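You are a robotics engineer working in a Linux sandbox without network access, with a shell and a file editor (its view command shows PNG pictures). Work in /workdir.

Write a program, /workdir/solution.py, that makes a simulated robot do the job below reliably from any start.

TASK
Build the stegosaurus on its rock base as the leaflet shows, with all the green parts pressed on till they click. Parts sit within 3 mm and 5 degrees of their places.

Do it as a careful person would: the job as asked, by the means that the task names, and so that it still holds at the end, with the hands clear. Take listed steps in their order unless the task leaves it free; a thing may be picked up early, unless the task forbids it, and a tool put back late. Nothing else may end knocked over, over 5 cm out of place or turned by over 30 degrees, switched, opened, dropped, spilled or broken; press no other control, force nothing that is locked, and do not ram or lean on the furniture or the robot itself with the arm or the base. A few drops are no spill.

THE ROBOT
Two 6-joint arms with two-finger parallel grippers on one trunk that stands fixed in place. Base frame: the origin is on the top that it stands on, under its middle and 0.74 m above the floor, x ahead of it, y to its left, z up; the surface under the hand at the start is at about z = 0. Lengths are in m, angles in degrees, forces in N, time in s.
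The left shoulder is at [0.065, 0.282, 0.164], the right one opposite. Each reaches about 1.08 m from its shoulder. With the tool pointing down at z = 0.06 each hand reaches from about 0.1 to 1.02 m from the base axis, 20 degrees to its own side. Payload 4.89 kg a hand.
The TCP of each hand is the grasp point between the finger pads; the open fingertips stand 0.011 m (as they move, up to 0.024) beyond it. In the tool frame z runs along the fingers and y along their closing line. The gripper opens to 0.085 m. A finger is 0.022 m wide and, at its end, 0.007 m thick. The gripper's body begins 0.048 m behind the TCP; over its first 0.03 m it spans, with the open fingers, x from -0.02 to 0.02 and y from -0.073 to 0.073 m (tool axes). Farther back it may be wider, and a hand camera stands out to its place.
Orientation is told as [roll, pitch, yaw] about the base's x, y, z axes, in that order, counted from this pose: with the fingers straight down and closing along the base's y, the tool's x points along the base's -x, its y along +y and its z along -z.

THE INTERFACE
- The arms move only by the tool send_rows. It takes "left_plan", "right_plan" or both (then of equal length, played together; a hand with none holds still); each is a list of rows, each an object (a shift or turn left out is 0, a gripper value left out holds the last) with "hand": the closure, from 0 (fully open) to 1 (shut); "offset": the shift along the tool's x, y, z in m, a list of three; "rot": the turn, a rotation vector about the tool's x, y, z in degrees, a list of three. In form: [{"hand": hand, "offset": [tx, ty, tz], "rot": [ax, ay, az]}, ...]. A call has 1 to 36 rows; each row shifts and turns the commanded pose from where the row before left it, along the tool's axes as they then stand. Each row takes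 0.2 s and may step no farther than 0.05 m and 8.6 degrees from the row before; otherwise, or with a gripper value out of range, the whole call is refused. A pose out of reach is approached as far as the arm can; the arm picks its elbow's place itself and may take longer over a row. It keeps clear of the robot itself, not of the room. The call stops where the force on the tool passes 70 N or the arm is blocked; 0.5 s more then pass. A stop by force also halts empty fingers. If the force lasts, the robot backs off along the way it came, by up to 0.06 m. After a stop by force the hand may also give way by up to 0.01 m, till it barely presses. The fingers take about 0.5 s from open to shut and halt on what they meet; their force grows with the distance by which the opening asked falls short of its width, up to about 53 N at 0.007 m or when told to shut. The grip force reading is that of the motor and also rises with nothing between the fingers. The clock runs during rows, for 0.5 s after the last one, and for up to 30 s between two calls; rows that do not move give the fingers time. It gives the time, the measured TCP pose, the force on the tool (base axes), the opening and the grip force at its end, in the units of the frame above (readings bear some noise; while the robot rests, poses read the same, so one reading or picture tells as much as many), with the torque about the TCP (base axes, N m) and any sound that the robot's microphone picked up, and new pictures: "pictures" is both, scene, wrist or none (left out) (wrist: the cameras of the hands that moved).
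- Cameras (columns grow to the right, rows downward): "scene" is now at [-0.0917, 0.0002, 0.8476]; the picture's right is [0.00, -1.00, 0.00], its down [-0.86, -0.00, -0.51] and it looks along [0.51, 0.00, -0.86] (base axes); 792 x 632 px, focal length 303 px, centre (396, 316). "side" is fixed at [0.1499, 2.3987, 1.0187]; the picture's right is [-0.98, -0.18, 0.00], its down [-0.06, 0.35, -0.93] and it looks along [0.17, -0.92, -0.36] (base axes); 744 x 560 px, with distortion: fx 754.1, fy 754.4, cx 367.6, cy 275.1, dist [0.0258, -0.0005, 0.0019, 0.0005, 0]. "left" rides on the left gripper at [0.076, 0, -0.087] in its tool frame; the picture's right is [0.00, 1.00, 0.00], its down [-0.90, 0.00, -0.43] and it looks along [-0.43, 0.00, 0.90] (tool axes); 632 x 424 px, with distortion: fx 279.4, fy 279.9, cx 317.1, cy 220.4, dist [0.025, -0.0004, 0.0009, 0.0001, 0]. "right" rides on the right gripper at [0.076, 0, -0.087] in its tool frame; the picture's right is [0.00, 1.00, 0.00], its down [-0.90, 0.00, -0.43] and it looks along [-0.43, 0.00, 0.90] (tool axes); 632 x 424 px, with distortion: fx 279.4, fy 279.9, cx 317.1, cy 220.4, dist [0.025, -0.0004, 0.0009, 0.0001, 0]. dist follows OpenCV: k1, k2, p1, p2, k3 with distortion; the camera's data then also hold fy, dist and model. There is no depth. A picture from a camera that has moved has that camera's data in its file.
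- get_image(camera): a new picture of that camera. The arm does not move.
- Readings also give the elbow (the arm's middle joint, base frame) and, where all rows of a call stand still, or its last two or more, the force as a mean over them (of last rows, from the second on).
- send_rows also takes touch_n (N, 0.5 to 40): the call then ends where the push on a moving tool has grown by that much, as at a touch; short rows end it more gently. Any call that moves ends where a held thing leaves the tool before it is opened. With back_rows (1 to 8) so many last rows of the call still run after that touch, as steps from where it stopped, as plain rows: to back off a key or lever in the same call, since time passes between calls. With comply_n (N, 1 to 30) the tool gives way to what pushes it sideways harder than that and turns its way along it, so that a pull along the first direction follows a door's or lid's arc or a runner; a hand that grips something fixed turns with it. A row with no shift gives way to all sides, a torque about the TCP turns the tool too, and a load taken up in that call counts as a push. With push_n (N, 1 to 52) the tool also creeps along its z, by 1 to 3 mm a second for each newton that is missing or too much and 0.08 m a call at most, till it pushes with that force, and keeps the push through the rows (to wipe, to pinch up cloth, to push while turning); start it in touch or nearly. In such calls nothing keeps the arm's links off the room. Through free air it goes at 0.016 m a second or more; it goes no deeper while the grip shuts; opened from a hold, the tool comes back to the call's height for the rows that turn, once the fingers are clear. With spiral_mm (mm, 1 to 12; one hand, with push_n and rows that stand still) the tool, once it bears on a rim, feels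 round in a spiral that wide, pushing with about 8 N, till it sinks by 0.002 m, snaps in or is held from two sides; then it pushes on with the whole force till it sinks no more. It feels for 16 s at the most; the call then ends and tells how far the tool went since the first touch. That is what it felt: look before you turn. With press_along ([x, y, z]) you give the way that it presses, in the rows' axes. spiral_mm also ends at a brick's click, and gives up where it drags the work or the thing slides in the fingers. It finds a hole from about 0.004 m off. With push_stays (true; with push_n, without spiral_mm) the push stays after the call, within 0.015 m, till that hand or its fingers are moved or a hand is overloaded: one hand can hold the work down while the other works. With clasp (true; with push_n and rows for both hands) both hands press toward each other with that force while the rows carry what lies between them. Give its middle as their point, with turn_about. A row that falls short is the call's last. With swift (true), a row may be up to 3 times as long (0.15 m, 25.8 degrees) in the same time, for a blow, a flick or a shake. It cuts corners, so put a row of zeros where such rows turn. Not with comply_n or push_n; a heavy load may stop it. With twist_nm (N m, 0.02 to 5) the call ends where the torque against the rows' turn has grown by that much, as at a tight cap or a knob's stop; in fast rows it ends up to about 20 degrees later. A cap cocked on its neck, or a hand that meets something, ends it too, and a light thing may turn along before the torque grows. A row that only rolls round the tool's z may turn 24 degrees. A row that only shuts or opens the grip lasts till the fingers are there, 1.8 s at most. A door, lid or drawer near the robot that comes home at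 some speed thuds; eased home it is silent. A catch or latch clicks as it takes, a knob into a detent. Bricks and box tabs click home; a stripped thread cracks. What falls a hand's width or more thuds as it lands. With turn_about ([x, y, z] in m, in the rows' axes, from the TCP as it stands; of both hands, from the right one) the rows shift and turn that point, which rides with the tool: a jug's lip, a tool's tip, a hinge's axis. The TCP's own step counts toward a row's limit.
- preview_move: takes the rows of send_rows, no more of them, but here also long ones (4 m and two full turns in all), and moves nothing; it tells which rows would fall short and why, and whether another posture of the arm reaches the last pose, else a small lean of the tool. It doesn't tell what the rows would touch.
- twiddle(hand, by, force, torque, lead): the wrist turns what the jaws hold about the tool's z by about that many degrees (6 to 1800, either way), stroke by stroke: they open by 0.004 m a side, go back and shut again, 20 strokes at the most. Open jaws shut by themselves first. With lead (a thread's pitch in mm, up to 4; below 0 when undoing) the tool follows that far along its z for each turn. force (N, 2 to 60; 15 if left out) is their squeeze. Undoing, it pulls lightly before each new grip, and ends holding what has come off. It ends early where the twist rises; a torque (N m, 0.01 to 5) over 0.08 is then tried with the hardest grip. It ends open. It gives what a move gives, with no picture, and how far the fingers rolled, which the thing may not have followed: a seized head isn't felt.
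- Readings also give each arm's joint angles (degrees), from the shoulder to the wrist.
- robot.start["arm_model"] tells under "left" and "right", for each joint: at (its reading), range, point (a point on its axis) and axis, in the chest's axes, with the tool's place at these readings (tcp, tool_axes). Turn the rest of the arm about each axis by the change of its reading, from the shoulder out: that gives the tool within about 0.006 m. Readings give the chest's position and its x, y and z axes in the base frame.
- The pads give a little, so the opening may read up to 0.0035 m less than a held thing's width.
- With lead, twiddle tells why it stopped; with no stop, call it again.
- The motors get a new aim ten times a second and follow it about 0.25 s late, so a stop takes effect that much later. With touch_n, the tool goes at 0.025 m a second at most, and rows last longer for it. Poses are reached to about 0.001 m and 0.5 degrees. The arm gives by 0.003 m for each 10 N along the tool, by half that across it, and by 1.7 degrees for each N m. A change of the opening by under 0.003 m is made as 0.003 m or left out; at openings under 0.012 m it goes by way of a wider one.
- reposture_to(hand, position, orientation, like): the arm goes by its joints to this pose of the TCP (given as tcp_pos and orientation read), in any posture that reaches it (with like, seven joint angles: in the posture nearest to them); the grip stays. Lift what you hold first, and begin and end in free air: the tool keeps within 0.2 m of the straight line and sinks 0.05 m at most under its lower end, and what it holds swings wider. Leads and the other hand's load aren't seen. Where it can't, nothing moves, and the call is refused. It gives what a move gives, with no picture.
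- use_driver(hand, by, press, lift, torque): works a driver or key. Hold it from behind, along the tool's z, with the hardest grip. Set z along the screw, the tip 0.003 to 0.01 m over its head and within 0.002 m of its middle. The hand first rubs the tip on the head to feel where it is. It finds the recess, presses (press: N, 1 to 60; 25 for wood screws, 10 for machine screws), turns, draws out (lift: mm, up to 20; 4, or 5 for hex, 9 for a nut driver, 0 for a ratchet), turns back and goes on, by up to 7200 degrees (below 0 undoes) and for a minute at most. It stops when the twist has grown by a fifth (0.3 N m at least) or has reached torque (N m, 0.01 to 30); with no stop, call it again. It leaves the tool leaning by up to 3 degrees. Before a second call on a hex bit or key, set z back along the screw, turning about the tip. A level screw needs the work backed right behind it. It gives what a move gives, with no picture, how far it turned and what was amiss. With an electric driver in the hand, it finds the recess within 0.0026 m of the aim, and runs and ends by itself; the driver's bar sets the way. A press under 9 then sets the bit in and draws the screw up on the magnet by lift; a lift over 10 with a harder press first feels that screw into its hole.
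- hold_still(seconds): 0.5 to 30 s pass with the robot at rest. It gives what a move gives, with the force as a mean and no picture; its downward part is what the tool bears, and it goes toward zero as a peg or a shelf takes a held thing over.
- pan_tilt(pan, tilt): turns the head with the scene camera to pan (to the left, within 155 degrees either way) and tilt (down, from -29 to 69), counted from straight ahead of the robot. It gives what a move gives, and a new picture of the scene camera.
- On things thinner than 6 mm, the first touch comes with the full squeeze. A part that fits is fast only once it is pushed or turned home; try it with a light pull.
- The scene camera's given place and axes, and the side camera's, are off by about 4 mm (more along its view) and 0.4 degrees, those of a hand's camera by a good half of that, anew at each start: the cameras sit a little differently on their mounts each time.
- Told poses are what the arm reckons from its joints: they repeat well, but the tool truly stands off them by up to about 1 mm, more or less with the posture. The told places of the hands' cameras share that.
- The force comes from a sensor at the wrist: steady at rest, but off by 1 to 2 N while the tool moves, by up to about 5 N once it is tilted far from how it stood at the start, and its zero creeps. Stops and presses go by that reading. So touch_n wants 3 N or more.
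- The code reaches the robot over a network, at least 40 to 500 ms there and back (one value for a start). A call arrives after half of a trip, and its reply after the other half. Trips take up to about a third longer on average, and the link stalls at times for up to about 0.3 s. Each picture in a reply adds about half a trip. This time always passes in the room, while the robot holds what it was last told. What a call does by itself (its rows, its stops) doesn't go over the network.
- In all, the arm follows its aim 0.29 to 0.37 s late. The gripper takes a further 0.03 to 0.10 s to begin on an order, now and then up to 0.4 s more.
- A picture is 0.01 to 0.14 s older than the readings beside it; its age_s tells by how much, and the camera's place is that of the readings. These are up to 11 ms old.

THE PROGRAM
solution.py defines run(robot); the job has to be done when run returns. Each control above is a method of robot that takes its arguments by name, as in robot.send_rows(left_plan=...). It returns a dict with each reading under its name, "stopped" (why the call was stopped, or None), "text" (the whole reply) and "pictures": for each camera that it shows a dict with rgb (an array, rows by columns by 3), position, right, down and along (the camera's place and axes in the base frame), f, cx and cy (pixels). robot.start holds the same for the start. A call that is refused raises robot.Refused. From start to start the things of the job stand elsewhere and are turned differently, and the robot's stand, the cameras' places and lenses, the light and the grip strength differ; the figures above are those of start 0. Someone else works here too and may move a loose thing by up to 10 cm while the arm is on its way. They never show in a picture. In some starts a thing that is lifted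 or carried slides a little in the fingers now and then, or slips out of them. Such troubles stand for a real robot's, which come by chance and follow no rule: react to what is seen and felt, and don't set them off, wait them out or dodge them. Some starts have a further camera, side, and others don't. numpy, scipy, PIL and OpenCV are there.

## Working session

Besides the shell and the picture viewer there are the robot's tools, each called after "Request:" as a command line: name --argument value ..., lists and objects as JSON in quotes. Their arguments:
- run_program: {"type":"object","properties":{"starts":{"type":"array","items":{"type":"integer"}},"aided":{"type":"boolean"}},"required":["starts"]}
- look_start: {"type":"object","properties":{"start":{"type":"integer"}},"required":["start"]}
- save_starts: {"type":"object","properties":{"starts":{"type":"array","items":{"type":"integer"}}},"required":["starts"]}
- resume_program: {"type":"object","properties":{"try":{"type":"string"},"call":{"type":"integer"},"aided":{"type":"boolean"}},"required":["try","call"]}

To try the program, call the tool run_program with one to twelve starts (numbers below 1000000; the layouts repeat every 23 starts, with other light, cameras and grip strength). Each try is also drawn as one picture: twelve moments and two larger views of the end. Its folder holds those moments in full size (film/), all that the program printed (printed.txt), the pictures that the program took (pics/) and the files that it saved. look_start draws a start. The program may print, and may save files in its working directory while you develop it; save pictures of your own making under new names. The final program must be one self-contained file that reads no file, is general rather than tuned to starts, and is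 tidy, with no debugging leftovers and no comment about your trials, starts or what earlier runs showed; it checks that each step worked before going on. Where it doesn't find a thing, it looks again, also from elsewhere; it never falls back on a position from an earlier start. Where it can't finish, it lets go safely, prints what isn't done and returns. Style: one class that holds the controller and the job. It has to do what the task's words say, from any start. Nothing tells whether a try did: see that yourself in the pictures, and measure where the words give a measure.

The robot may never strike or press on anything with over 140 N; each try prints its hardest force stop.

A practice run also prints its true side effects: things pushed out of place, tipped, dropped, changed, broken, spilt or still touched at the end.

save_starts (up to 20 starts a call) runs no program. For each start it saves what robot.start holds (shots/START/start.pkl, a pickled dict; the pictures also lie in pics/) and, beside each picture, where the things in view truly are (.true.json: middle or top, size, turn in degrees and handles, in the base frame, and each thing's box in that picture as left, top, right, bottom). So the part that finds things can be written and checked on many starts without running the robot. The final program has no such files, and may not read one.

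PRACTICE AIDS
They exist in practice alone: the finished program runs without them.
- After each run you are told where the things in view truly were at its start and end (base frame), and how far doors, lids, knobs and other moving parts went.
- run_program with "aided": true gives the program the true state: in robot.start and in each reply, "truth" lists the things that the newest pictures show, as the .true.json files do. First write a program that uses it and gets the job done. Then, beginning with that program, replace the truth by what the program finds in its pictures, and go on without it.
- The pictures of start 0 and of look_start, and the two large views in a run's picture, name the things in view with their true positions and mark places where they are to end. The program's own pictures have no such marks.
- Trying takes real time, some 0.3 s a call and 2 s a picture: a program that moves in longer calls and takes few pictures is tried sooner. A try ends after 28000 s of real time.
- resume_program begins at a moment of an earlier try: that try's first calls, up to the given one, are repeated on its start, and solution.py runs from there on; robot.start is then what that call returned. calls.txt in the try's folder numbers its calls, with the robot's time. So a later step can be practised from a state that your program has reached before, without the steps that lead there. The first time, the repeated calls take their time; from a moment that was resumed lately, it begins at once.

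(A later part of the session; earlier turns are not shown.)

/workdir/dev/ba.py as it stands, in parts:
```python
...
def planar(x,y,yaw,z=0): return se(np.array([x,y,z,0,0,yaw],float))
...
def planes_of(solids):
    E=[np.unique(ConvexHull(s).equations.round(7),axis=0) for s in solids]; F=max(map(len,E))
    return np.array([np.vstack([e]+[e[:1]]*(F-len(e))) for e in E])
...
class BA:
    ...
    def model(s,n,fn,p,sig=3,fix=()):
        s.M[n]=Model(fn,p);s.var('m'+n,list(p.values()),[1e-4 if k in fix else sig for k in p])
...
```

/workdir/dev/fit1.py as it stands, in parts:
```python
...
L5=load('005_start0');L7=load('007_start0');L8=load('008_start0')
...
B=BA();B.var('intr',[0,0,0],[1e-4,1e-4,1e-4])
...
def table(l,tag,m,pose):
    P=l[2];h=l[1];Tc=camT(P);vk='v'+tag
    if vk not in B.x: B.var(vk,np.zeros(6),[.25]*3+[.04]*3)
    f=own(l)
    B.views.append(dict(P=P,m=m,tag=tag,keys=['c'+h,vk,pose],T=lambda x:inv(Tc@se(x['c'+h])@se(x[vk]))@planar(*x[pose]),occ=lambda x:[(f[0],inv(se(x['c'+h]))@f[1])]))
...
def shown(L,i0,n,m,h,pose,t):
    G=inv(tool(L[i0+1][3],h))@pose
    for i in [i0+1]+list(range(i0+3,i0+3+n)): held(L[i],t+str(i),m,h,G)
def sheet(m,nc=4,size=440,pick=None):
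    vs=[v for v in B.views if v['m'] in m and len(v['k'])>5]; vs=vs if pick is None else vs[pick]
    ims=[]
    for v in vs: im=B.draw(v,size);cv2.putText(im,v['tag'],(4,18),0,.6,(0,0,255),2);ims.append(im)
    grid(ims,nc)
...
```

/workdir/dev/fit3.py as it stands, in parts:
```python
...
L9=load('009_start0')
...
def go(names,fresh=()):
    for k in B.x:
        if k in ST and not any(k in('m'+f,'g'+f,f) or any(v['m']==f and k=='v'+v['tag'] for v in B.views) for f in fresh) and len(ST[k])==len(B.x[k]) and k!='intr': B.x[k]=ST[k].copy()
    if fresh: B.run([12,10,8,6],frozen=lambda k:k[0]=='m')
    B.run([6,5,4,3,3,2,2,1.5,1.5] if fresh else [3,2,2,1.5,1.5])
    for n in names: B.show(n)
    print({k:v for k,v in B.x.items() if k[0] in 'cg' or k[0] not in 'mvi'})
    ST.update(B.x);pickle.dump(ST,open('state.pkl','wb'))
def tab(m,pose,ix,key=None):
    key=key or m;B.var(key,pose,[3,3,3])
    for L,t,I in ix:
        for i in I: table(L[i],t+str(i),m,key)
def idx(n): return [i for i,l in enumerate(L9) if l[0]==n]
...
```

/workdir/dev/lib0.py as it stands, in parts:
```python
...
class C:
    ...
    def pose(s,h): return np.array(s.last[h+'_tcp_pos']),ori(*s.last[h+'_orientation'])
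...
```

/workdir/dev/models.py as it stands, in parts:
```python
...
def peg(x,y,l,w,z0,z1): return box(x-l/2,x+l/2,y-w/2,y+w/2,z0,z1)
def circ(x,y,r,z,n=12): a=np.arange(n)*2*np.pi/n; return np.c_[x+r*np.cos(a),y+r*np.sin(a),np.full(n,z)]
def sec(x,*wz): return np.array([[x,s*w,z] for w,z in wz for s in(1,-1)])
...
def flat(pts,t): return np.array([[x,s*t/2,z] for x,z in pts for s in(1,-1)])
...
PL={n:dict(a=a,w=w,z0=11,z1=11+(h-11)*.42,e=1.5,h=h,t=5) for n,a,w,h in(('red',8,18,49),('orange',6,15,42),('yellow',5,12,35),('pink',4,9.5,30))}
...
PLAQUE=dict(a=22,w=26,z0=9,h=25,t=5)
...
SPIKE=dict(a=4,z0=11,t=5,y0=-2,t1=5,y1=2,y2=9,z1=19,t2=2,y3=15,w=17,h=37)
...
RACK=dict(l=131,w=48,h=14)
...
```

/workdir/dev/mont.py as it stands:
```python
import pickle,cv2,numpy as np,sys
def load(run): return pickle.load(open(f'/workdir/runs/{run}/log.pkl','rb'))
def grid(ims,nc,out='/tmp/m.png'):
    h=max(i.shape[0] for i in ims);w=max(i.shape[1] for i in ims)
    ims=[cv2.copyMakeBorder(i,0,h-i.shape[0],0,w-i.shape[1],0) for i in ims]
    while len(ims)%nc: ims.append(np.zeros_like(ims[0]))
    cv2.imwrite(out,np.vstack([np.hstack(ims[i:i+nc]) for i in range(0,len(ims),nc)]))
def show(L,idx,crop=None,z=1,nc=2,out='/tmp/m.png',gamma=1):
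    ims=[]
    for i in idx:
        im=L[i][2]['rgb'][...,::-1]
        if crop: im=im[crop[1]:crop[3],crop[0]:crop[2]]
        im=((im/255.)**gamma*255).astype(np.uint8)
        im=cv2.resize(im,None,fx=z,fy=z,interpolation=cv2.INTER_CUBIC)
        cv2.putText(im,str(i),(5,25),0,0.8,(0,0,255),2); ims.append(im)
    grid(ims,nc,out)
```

View /tmp/m.png

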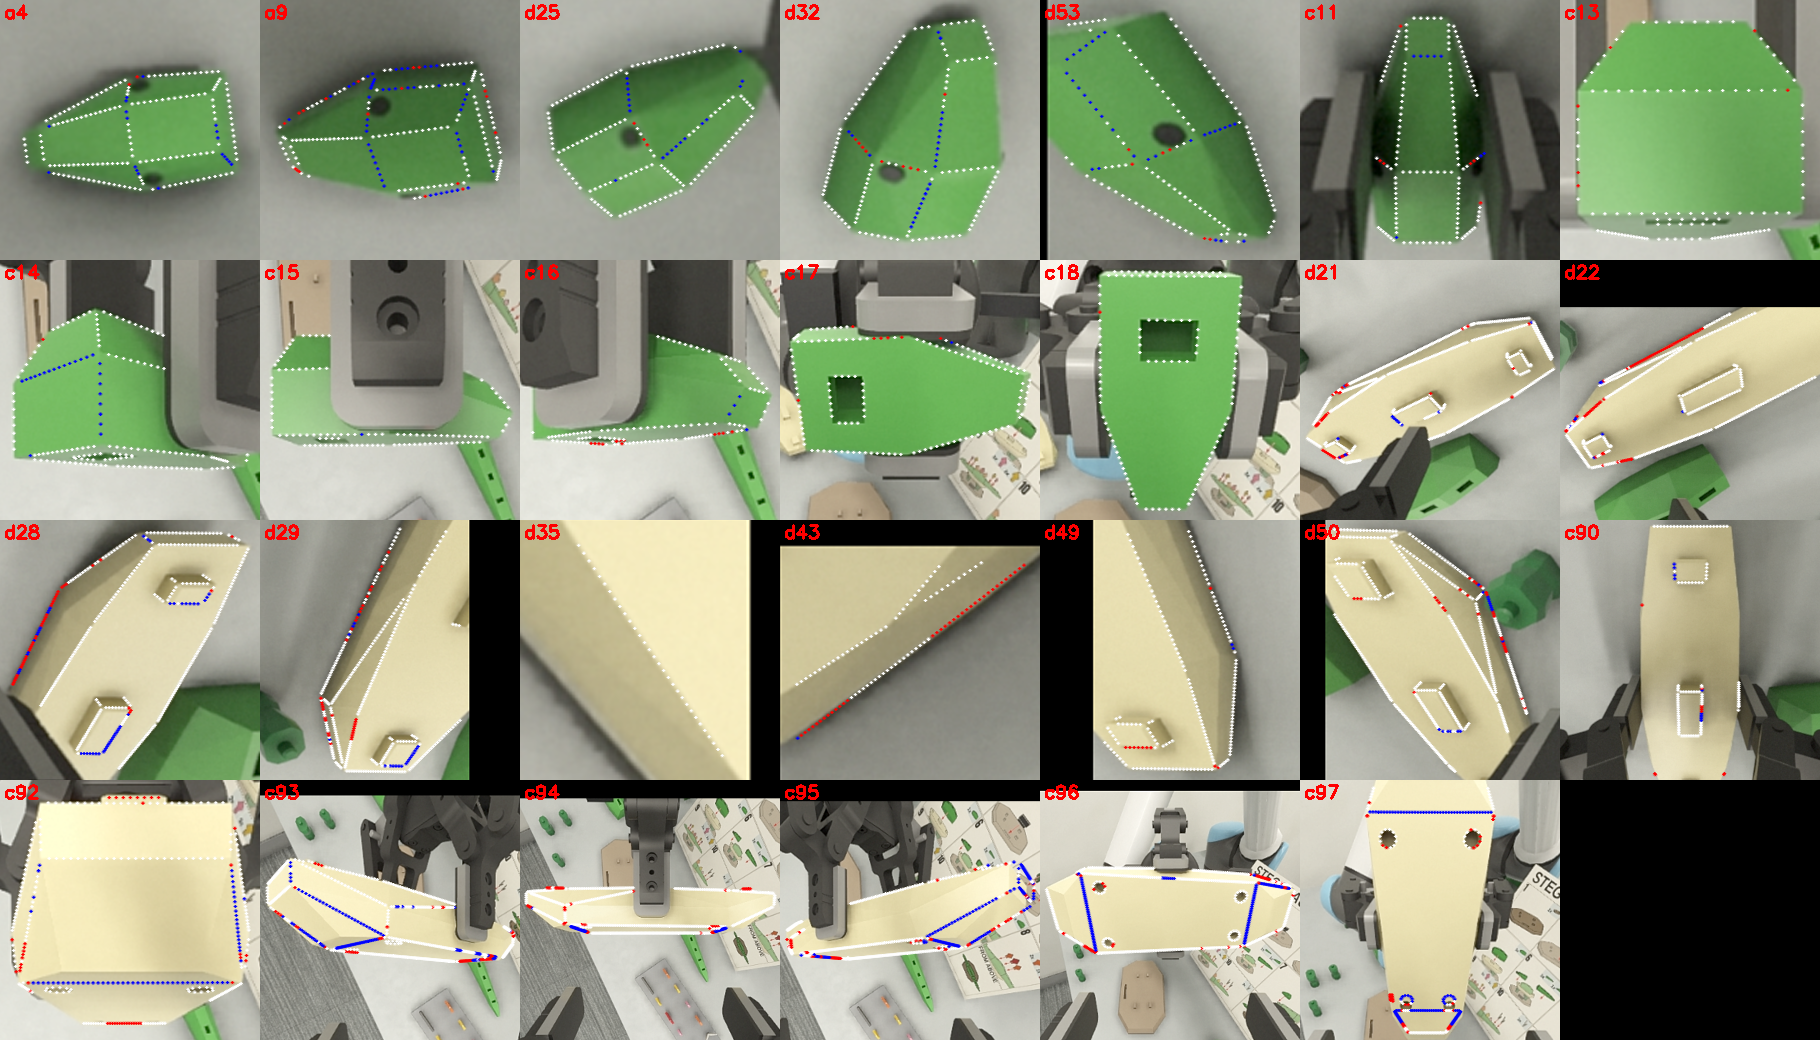

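```bash
cd /workdir/dev
python3 - <<'E'
from fit1 import *
ims=[]
for i,c in((96,(150,80,520,250)),(94,(120,90,510,210)),(93,(120,60,510,230))):
    im=L8[i][2]['rgb'][c[1]:c[3],c[0]:c[2]].astype(float).mean(2)
    im=cv2.GaussianBlur(im,(0,0),.8);med=np.median(im[im>170])
    im=np.clip((im-med)*6+150,0,255).astype(np.uint8)
    ims.append(cv2.cvtColor(cv2.resize(im,None,fx=2.3,fy=2.3,interpolation=cv2.INTER_CUBIC),cv2.COLOR_GRAY2BGR))
im=L5[7][2]['rgb'][220:340,150:420]; im=L5[6][2]['rgb'][130:260,200:590].astype(float).mean(2);im=np.clip((im-160)*3+130,0,255).astype(np.uint8);ims.append(cv2.cvtColor(cv2.resize(im,None,fx=2.3,fy=2.3,interpolation=cv2.INTER_CUBIC),cv2.COLOR_GRAY2BGR))
grid(ims,2,'/tmp/a.png')
E
cat > fit4.py <<'E'
from fit3 import *
B.var('cleft',[-3.06,-.43,-.26,-.2,.1,-.11],[.3]*3+[.1]*3)
RV=[(L9,'d',idx('rack')),(L5,'a',(27,28,30,31,32,33))]
B.model('rack',rack,RACK);tab('rack',[535,310,100],RV)
names=['rack']
for n,i0,pose,fn,p in(('red',40,(563,315,100),plate,PL['red']),('orange',48,(521,206,100),plate,PL['orange']),('yellow',56,(512,256,100),plate,PL['yellow']),('pink',64,(504,305,100),plate,PL['pink']),('spike',72,(487,404,100),spike,SPIKE),('plaque',80,(580,216,100),plaque,PLAQUE)):
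    B.model(n,fn,p,sig=2);names.append(n);B.var(n,[pose[0]+1,pose[1]+1,pose[2],5],[2,2,1,.3]);k=len(B.views)
    for L,t,I in RV:
        for i in I: table(L[i],t+str(i),n,n)
    RP=planes_of([box(-131,131,-48,48,0,14.3)])
    for v in B.views[k:]:
        v['occ']=(lambda o,T,n:lambda x:o(x)+[(RP,T(x)@inv(planar(*x[n]))@planar(535,310,100))])(v['occ'],v['T'],n)
    shown(L8,i0,4,n,'left',planar(*pose,5),'c')
go(names,names)
seen={}
vs=[]
for n in names[1:]:
    V=sorted([v for v in B.views if v['m']==n],key=lambda v:-len(v['k']));vs+=[v for v in V if v['tag'][0]!='c'][:4]+[v for v in V if v['tag'][0]=='c'][:2]
B.views=vs;sheet(names,9,200)
E
python3 fit4.py
```

```text
n 16852 mad px 0.7253990856410286 out 0.2790766674578685
n 15117 mad px 0.21275267035379836 out 0.04279949725474631
rack l=135.08 w=50.05 h=10.21
red a=8.24 w=18.16 z0=10.21 z1=26.30 e=1.46 h=48.15 t=4.41
orange a=6.65 w=15.16 z0=10.88 z1=23.96 e=1.21 h=41.70 t=4.50
yellow a=5.19 w=12.16 z0=10.30? z1=20.25? e=1.53 h=34.23? t=4.44
pink a=4.08 w=9.65 z0=9.66? z1=18.21? e=1.51 h=29.09? t=4.53
spike a=4.08 z0=9.94? t=5.19 y0=-2.12 t1=5.19 y1=4.63 y2=10.65 z1=20.45? t2=2.14 y3=15.02 w=17.06 h=36.26?
plaque a=22.06 w=25.65 z0=8.44 h=24.07 t=4.69
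{'cleft': array([-3.2 , -0.35,  0.24, -0.01,  0.13, -0.2 ]), 'cright': array([-1.13, -1.65, -0.09, -0.16,  0.2 , -0.11]), 'rack': array([534.41, 310.42,  99.58]), 'red': array([564.03, 315.41,  99.52,   4.72]), 'gred': array([-1.1 , -2.  ,  0.18, -0.36,  0.22,  2.27]), 'orange': array([521.52, 206.69,  99.54,   4.13]), 'gorange': array([-0.65, -0.39, -0.01, -0.5 ,  0.07,  0.54]), 'yellow': array([513.18, 256.  ,  99.59,   4.83]), 'gyellow': array([-0.77, -1.29,  0.48, -0.37, -0.3 ,  1.28]), 'pink': array([504.82, 305.41,  99.54,   4.92]), 'gpink': array([-1.2 , -2.01,  1.16, -0.79,  0.06,  0.2 ]), 'spike': array([488.18, 404.09,  99.55,   4.96]), 'gspike': array([0.18, 0.06, 0.99, 0.72, 1.68, 0.64]), 'plaque': array([580.7 , 216.82,  99.64,   4.75]), 'gplaque': array([-0.35, -0.59,  0.03,  0.9 , -0.55,  1.16])}
```

View /tmp/a.png

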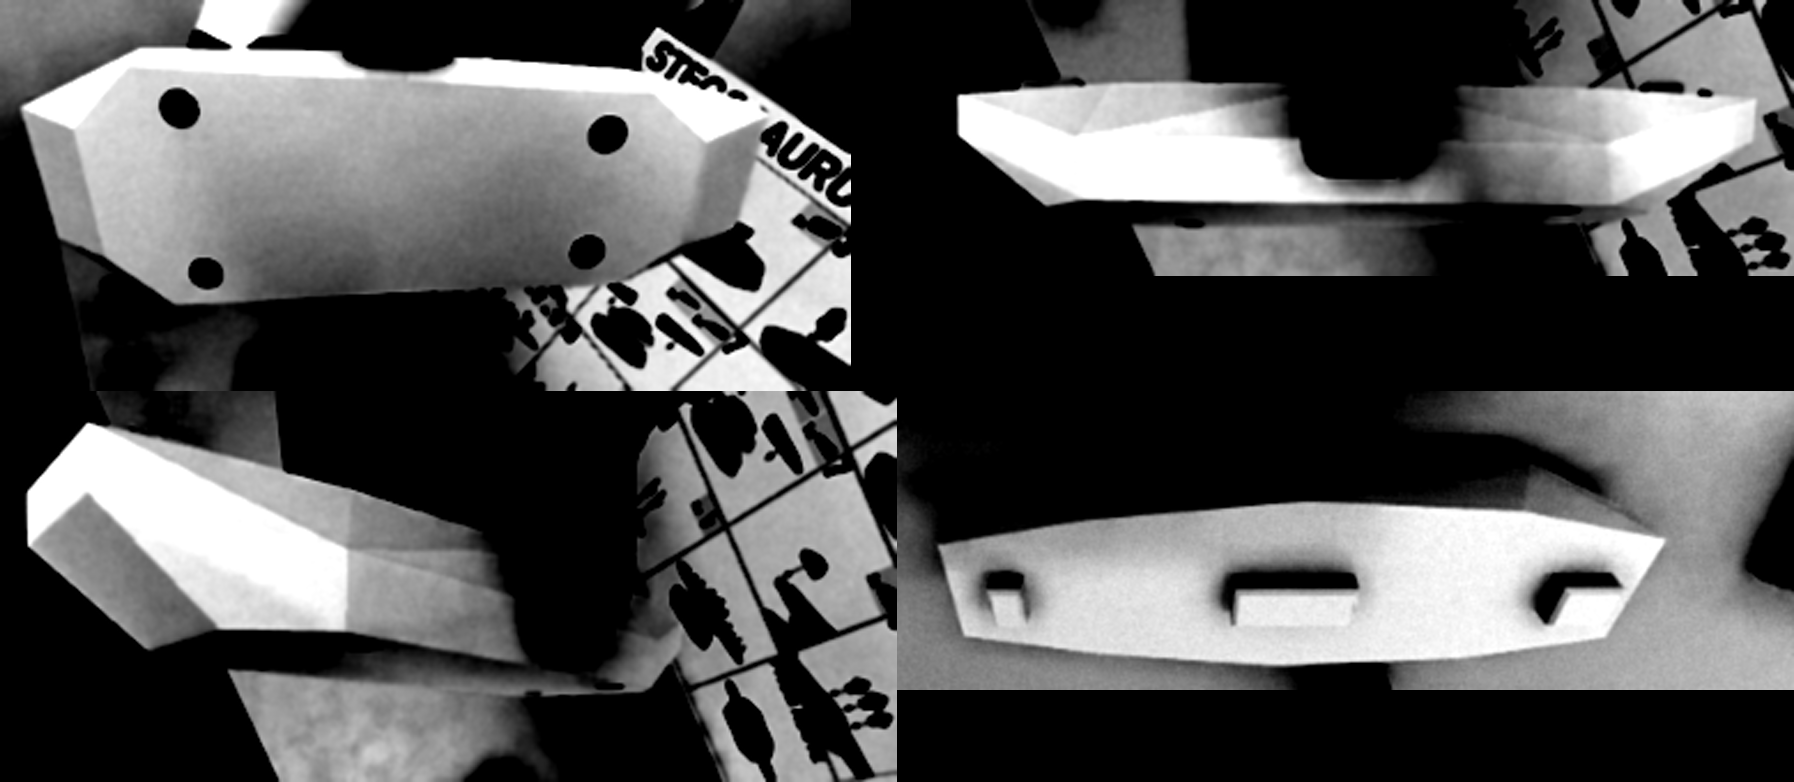

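View /tmp/m.png

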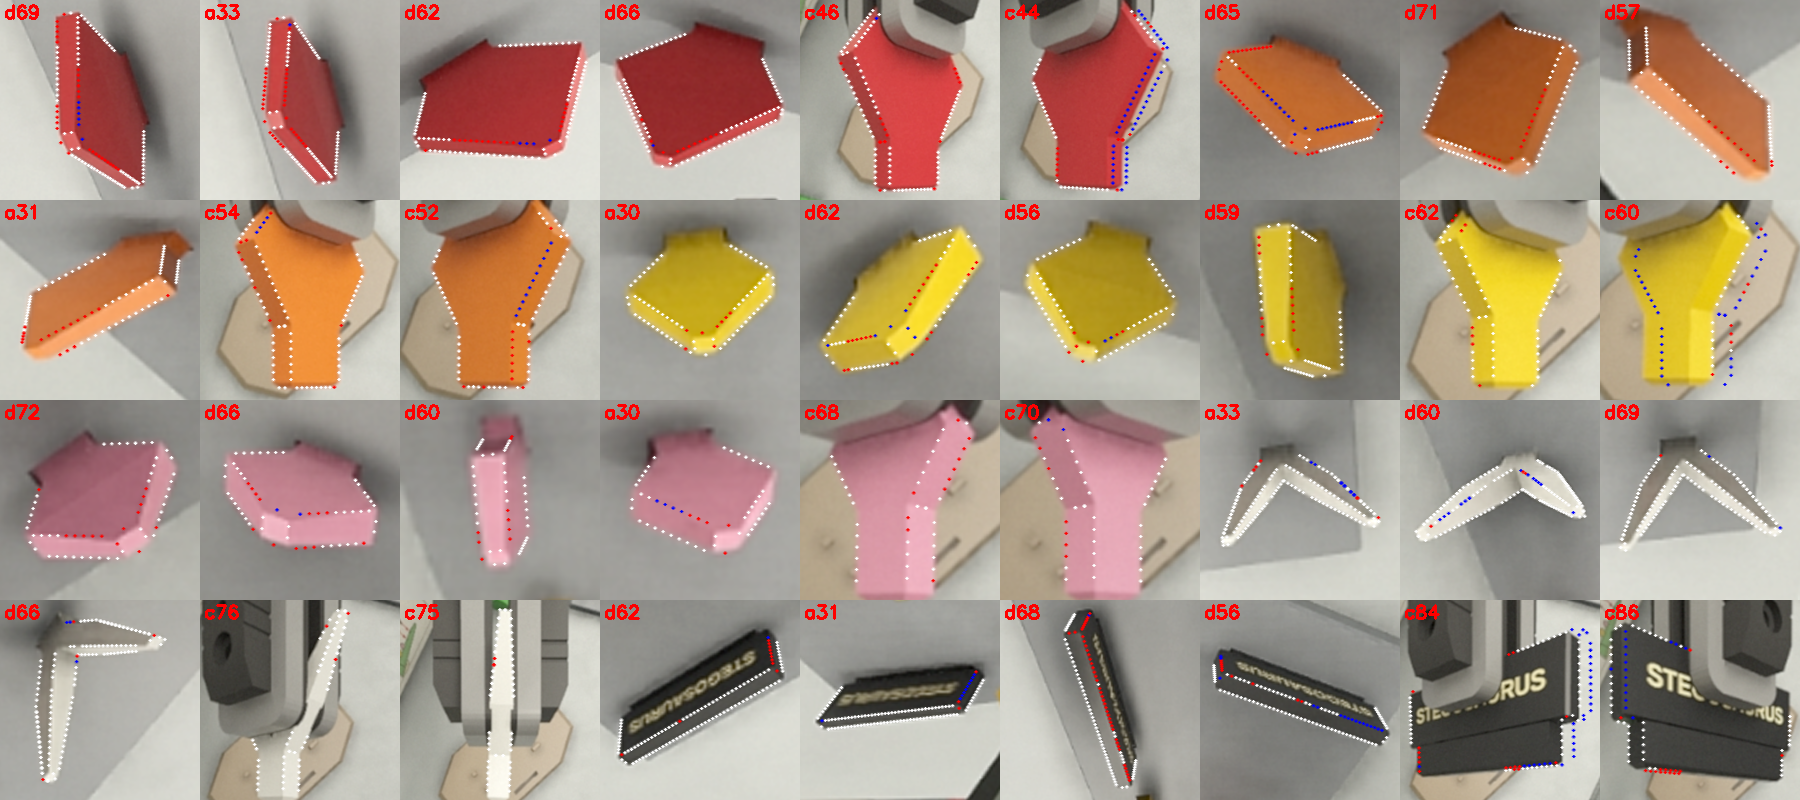

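```bash
cd /workdir/dev; cat >> models.py <<'E'
def belly(p):
    top=[(p.x0,p.t0),(p.x1,p.t1),(p.x2,p.t2),(p.x3,p.t3),(p.x4,p.t4)]
    V=np.vstack([sec(x,(w,p.h)) for x,w in top]+[sec(p.x0,(p.e0,p.ez0)),sec(p.x4,(p.e4,p.ez4)),sec(p.x1m,(p.m1,p.n1)),sec(p.x1b,(p.b1,0)),sec(p.x3m,(p.m3,p.n3)),sec(p.x3b,(p.b3,0)),sec(p.xa,(p.ba,0)),sec(p.xe,(p.be,0))])
    return [V,peg(p.p0,0,p.l0,p.w0,p.h-1,p.hp),peg(0,0,p.l1,p.w1,p.h-1,p.hp),peg(p.p2,0,p.l2,p.w2,p.h-1,p.hp)],[circ(x,s*y,p.r,0) for x,y in((p.fx,p.fy),(p.rx,p.ry)) for s in(1,-1)]
BELLY=dict(x0=-86,t0=15,x1=-54,t1=22,x2=0,t2=27,x3=54,t3=23.6,x4=86,t4=16,h=24,e0=14,ez0=15,e4=16,ez4=15,x1m=-55,m1=25,n1=11,x1b=-55,b1=22,x3m=55,m3=29,n3=12,x3b=55,b3=27,xa=-66,ba=12,xe=66,be=14,hp=30,p0=-71,l0=8,w0=12,l1=30,w1=12,p2=71,l2=14,w2=12,r=3.6,fx=-45,fy=13.5,rx=45,ry=19)
def plate(p): return [np.array([[s*x,u*t/2,z] for x,z,t in((p.a,p.z0,p.t),(p.w,p.z1,p.t1),(p.e,p.h,p.t2)) for s in(1,-1) for u in(1,-1)]),flat([(s*p.a,z) for s in(1,-1) for z in(0,p.z0+.01)],p.t)],[]
PL={n:dict(a=a,w=w,z0=10,z1=z1,e=1.5,h=h,t=5,t1=4.5,t2=4) for n,a,w,z1,h in(('red',8,18,26,48),('orange',6.5,15,23,41),('yellow',5,12,20,34),('pink',4,9.5,18,29))}
PLAQUE=dict(a=22,w=26,z0=8.5,h=24.3,t=5)
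SPIKE=dict(a=4,z0=10,t=5,y0=-2,t1=5,y1=4.6,y2=10.6,z1=20.5,t2=2,y3=15,w=17,h=36.3)
RACK=dict(l=135,w=50,h=10.2)
E
sed -i 's/box(-131,131,-48,48,0,14.3)/box(-135,135,-50,50,0,10.5)/; s/\[2,2,1,.3\]/[2,2,1,.1]/; s/planar(\*pose,5),.c.)/planar(pose[0]+.3,pose[1],pose[2],5.5),"c")/' fit4.py
python3 fit3.py belly belly | grep -v "^{"; cp /tmp/m.png /tmp/a.png; python3 fit4.py;  python3 -c "
import cv2,numpy as np
a=cv2.imread('/tmp/a.png');m=cv2.imread('/tmp/m.png');cv2.imwrite('/tmp/m.png',np.vstack([a[:,:1800],m]))"
```

```text
n 5009 mad px 0.43208361114317795 out 0.1828708325014973
n 4814 mad px 0.14674237083811273 out 0.03261321146655588
belly x0=-86.14 t0=15.08 x1=-50.03? t1=22.11 x2=0.27? t2=27.14 x3=49.98? t3=24.12 x4=86.12 t4=16.09 h=24.11 e0=14.06 ez0=15.02 e4=16.02 ez4=15.02 x1m=-47.51? m1=25.73 n1=11.16 x1b=-53.17? b1=21.99 x3m=54.99 m3=29.09 n3=12.01 x3b=53.93 b3=27.67 xa=-66.18 ba=12.01 xe=68.05 be=15.06 hp=30.03 p0=-71.04 l0=8.05 w0=12.10 l1=30.13 w1=12.13 p2=71.08 l2=14.16 w2=12.12 r=3.78 fx=-45.06 fy=13.52 rx=45.00 ry=19.03
n 16821 mad px 0.34591852690531844 out 0.17276024017597053
n 15727 mad px 0.16327809138938293 out 0.025815476568957843
rack l=135.17 w=50.06 h=10.33
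red a=7.96 w=18.01 z0=10.52 z1=26.48 e=1.50 h=48.52 t=5.00 t1=5.00 t2=3.03
orange a=6.52 w=15.01 z0=10.76 z1=23.78 e=1.45 h=41.66 t=4.99 t1=5.02 t2=3.15
yellow a=5.04 w=12.05 z0=10.33 z1=20.44 e=1.53 h=34.38 t=5.05 t1=5.04 t2=3.15
pink a=4.06 w=9.57 z0=10.33 z1=18.32 e=1.53 h=29.33 t=5.11 t1=5.09 t2=3.13
spike a=4.08 z0=10.07? t=5.21 y0=-2.18? t1=5.16 y1=4.79 y2=10.74 z1=20.79? t2=2.15 y3=15.03 w=17.05 h=36.37
plaque a=22.04 w=25.67 z0=8.25 h=24.02 t=4.85
{'cleft': array([-3.19, -0.26,  0.06, -0.02,  0.13, -0.19]), 'cright': array([-1.06, -1.63, -0.15, -0.16,  0.21, -0.12]), 'rack': array([534.45, 310.32,  99.56]), 'red': array([564.07, 315.35,  99.52,   4.79]), 'gred': array([-0.62, -1.78, -0.68, -0.44,  0.35,  0.98]), 'orange': array([521.49, 206.73,  99.53,   4.68]), 'gorange': array([-0.69, -0.54, -0.64, -0.66, -0.02, -0.05]), 'yellow': array([513.17, 256.02,  99.58,   5.01]), 'gyellow': array([-1.06, -1.07,  0.22, -1.09,  0.36, -0.91]), 'pink': array([504.85, 305.37,  99.59,   5.  ]), 'gpink': array([-1.24, -0.84,  0.36, -0.62,  0.18, -0.08]), 'spike': array([488.22, 404.07,  99.56,   5.  ]), 'gspike': array([-0.08,  0.49,  0.2 ,  0.74,  1.37,  1.05]), 'plaque': array([580.7 , 216.71,  99.63,   4.89]), 'gplaque': array([-0.35, -1.17, -0.06, -0.15, -0.02, -0.25])}
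```

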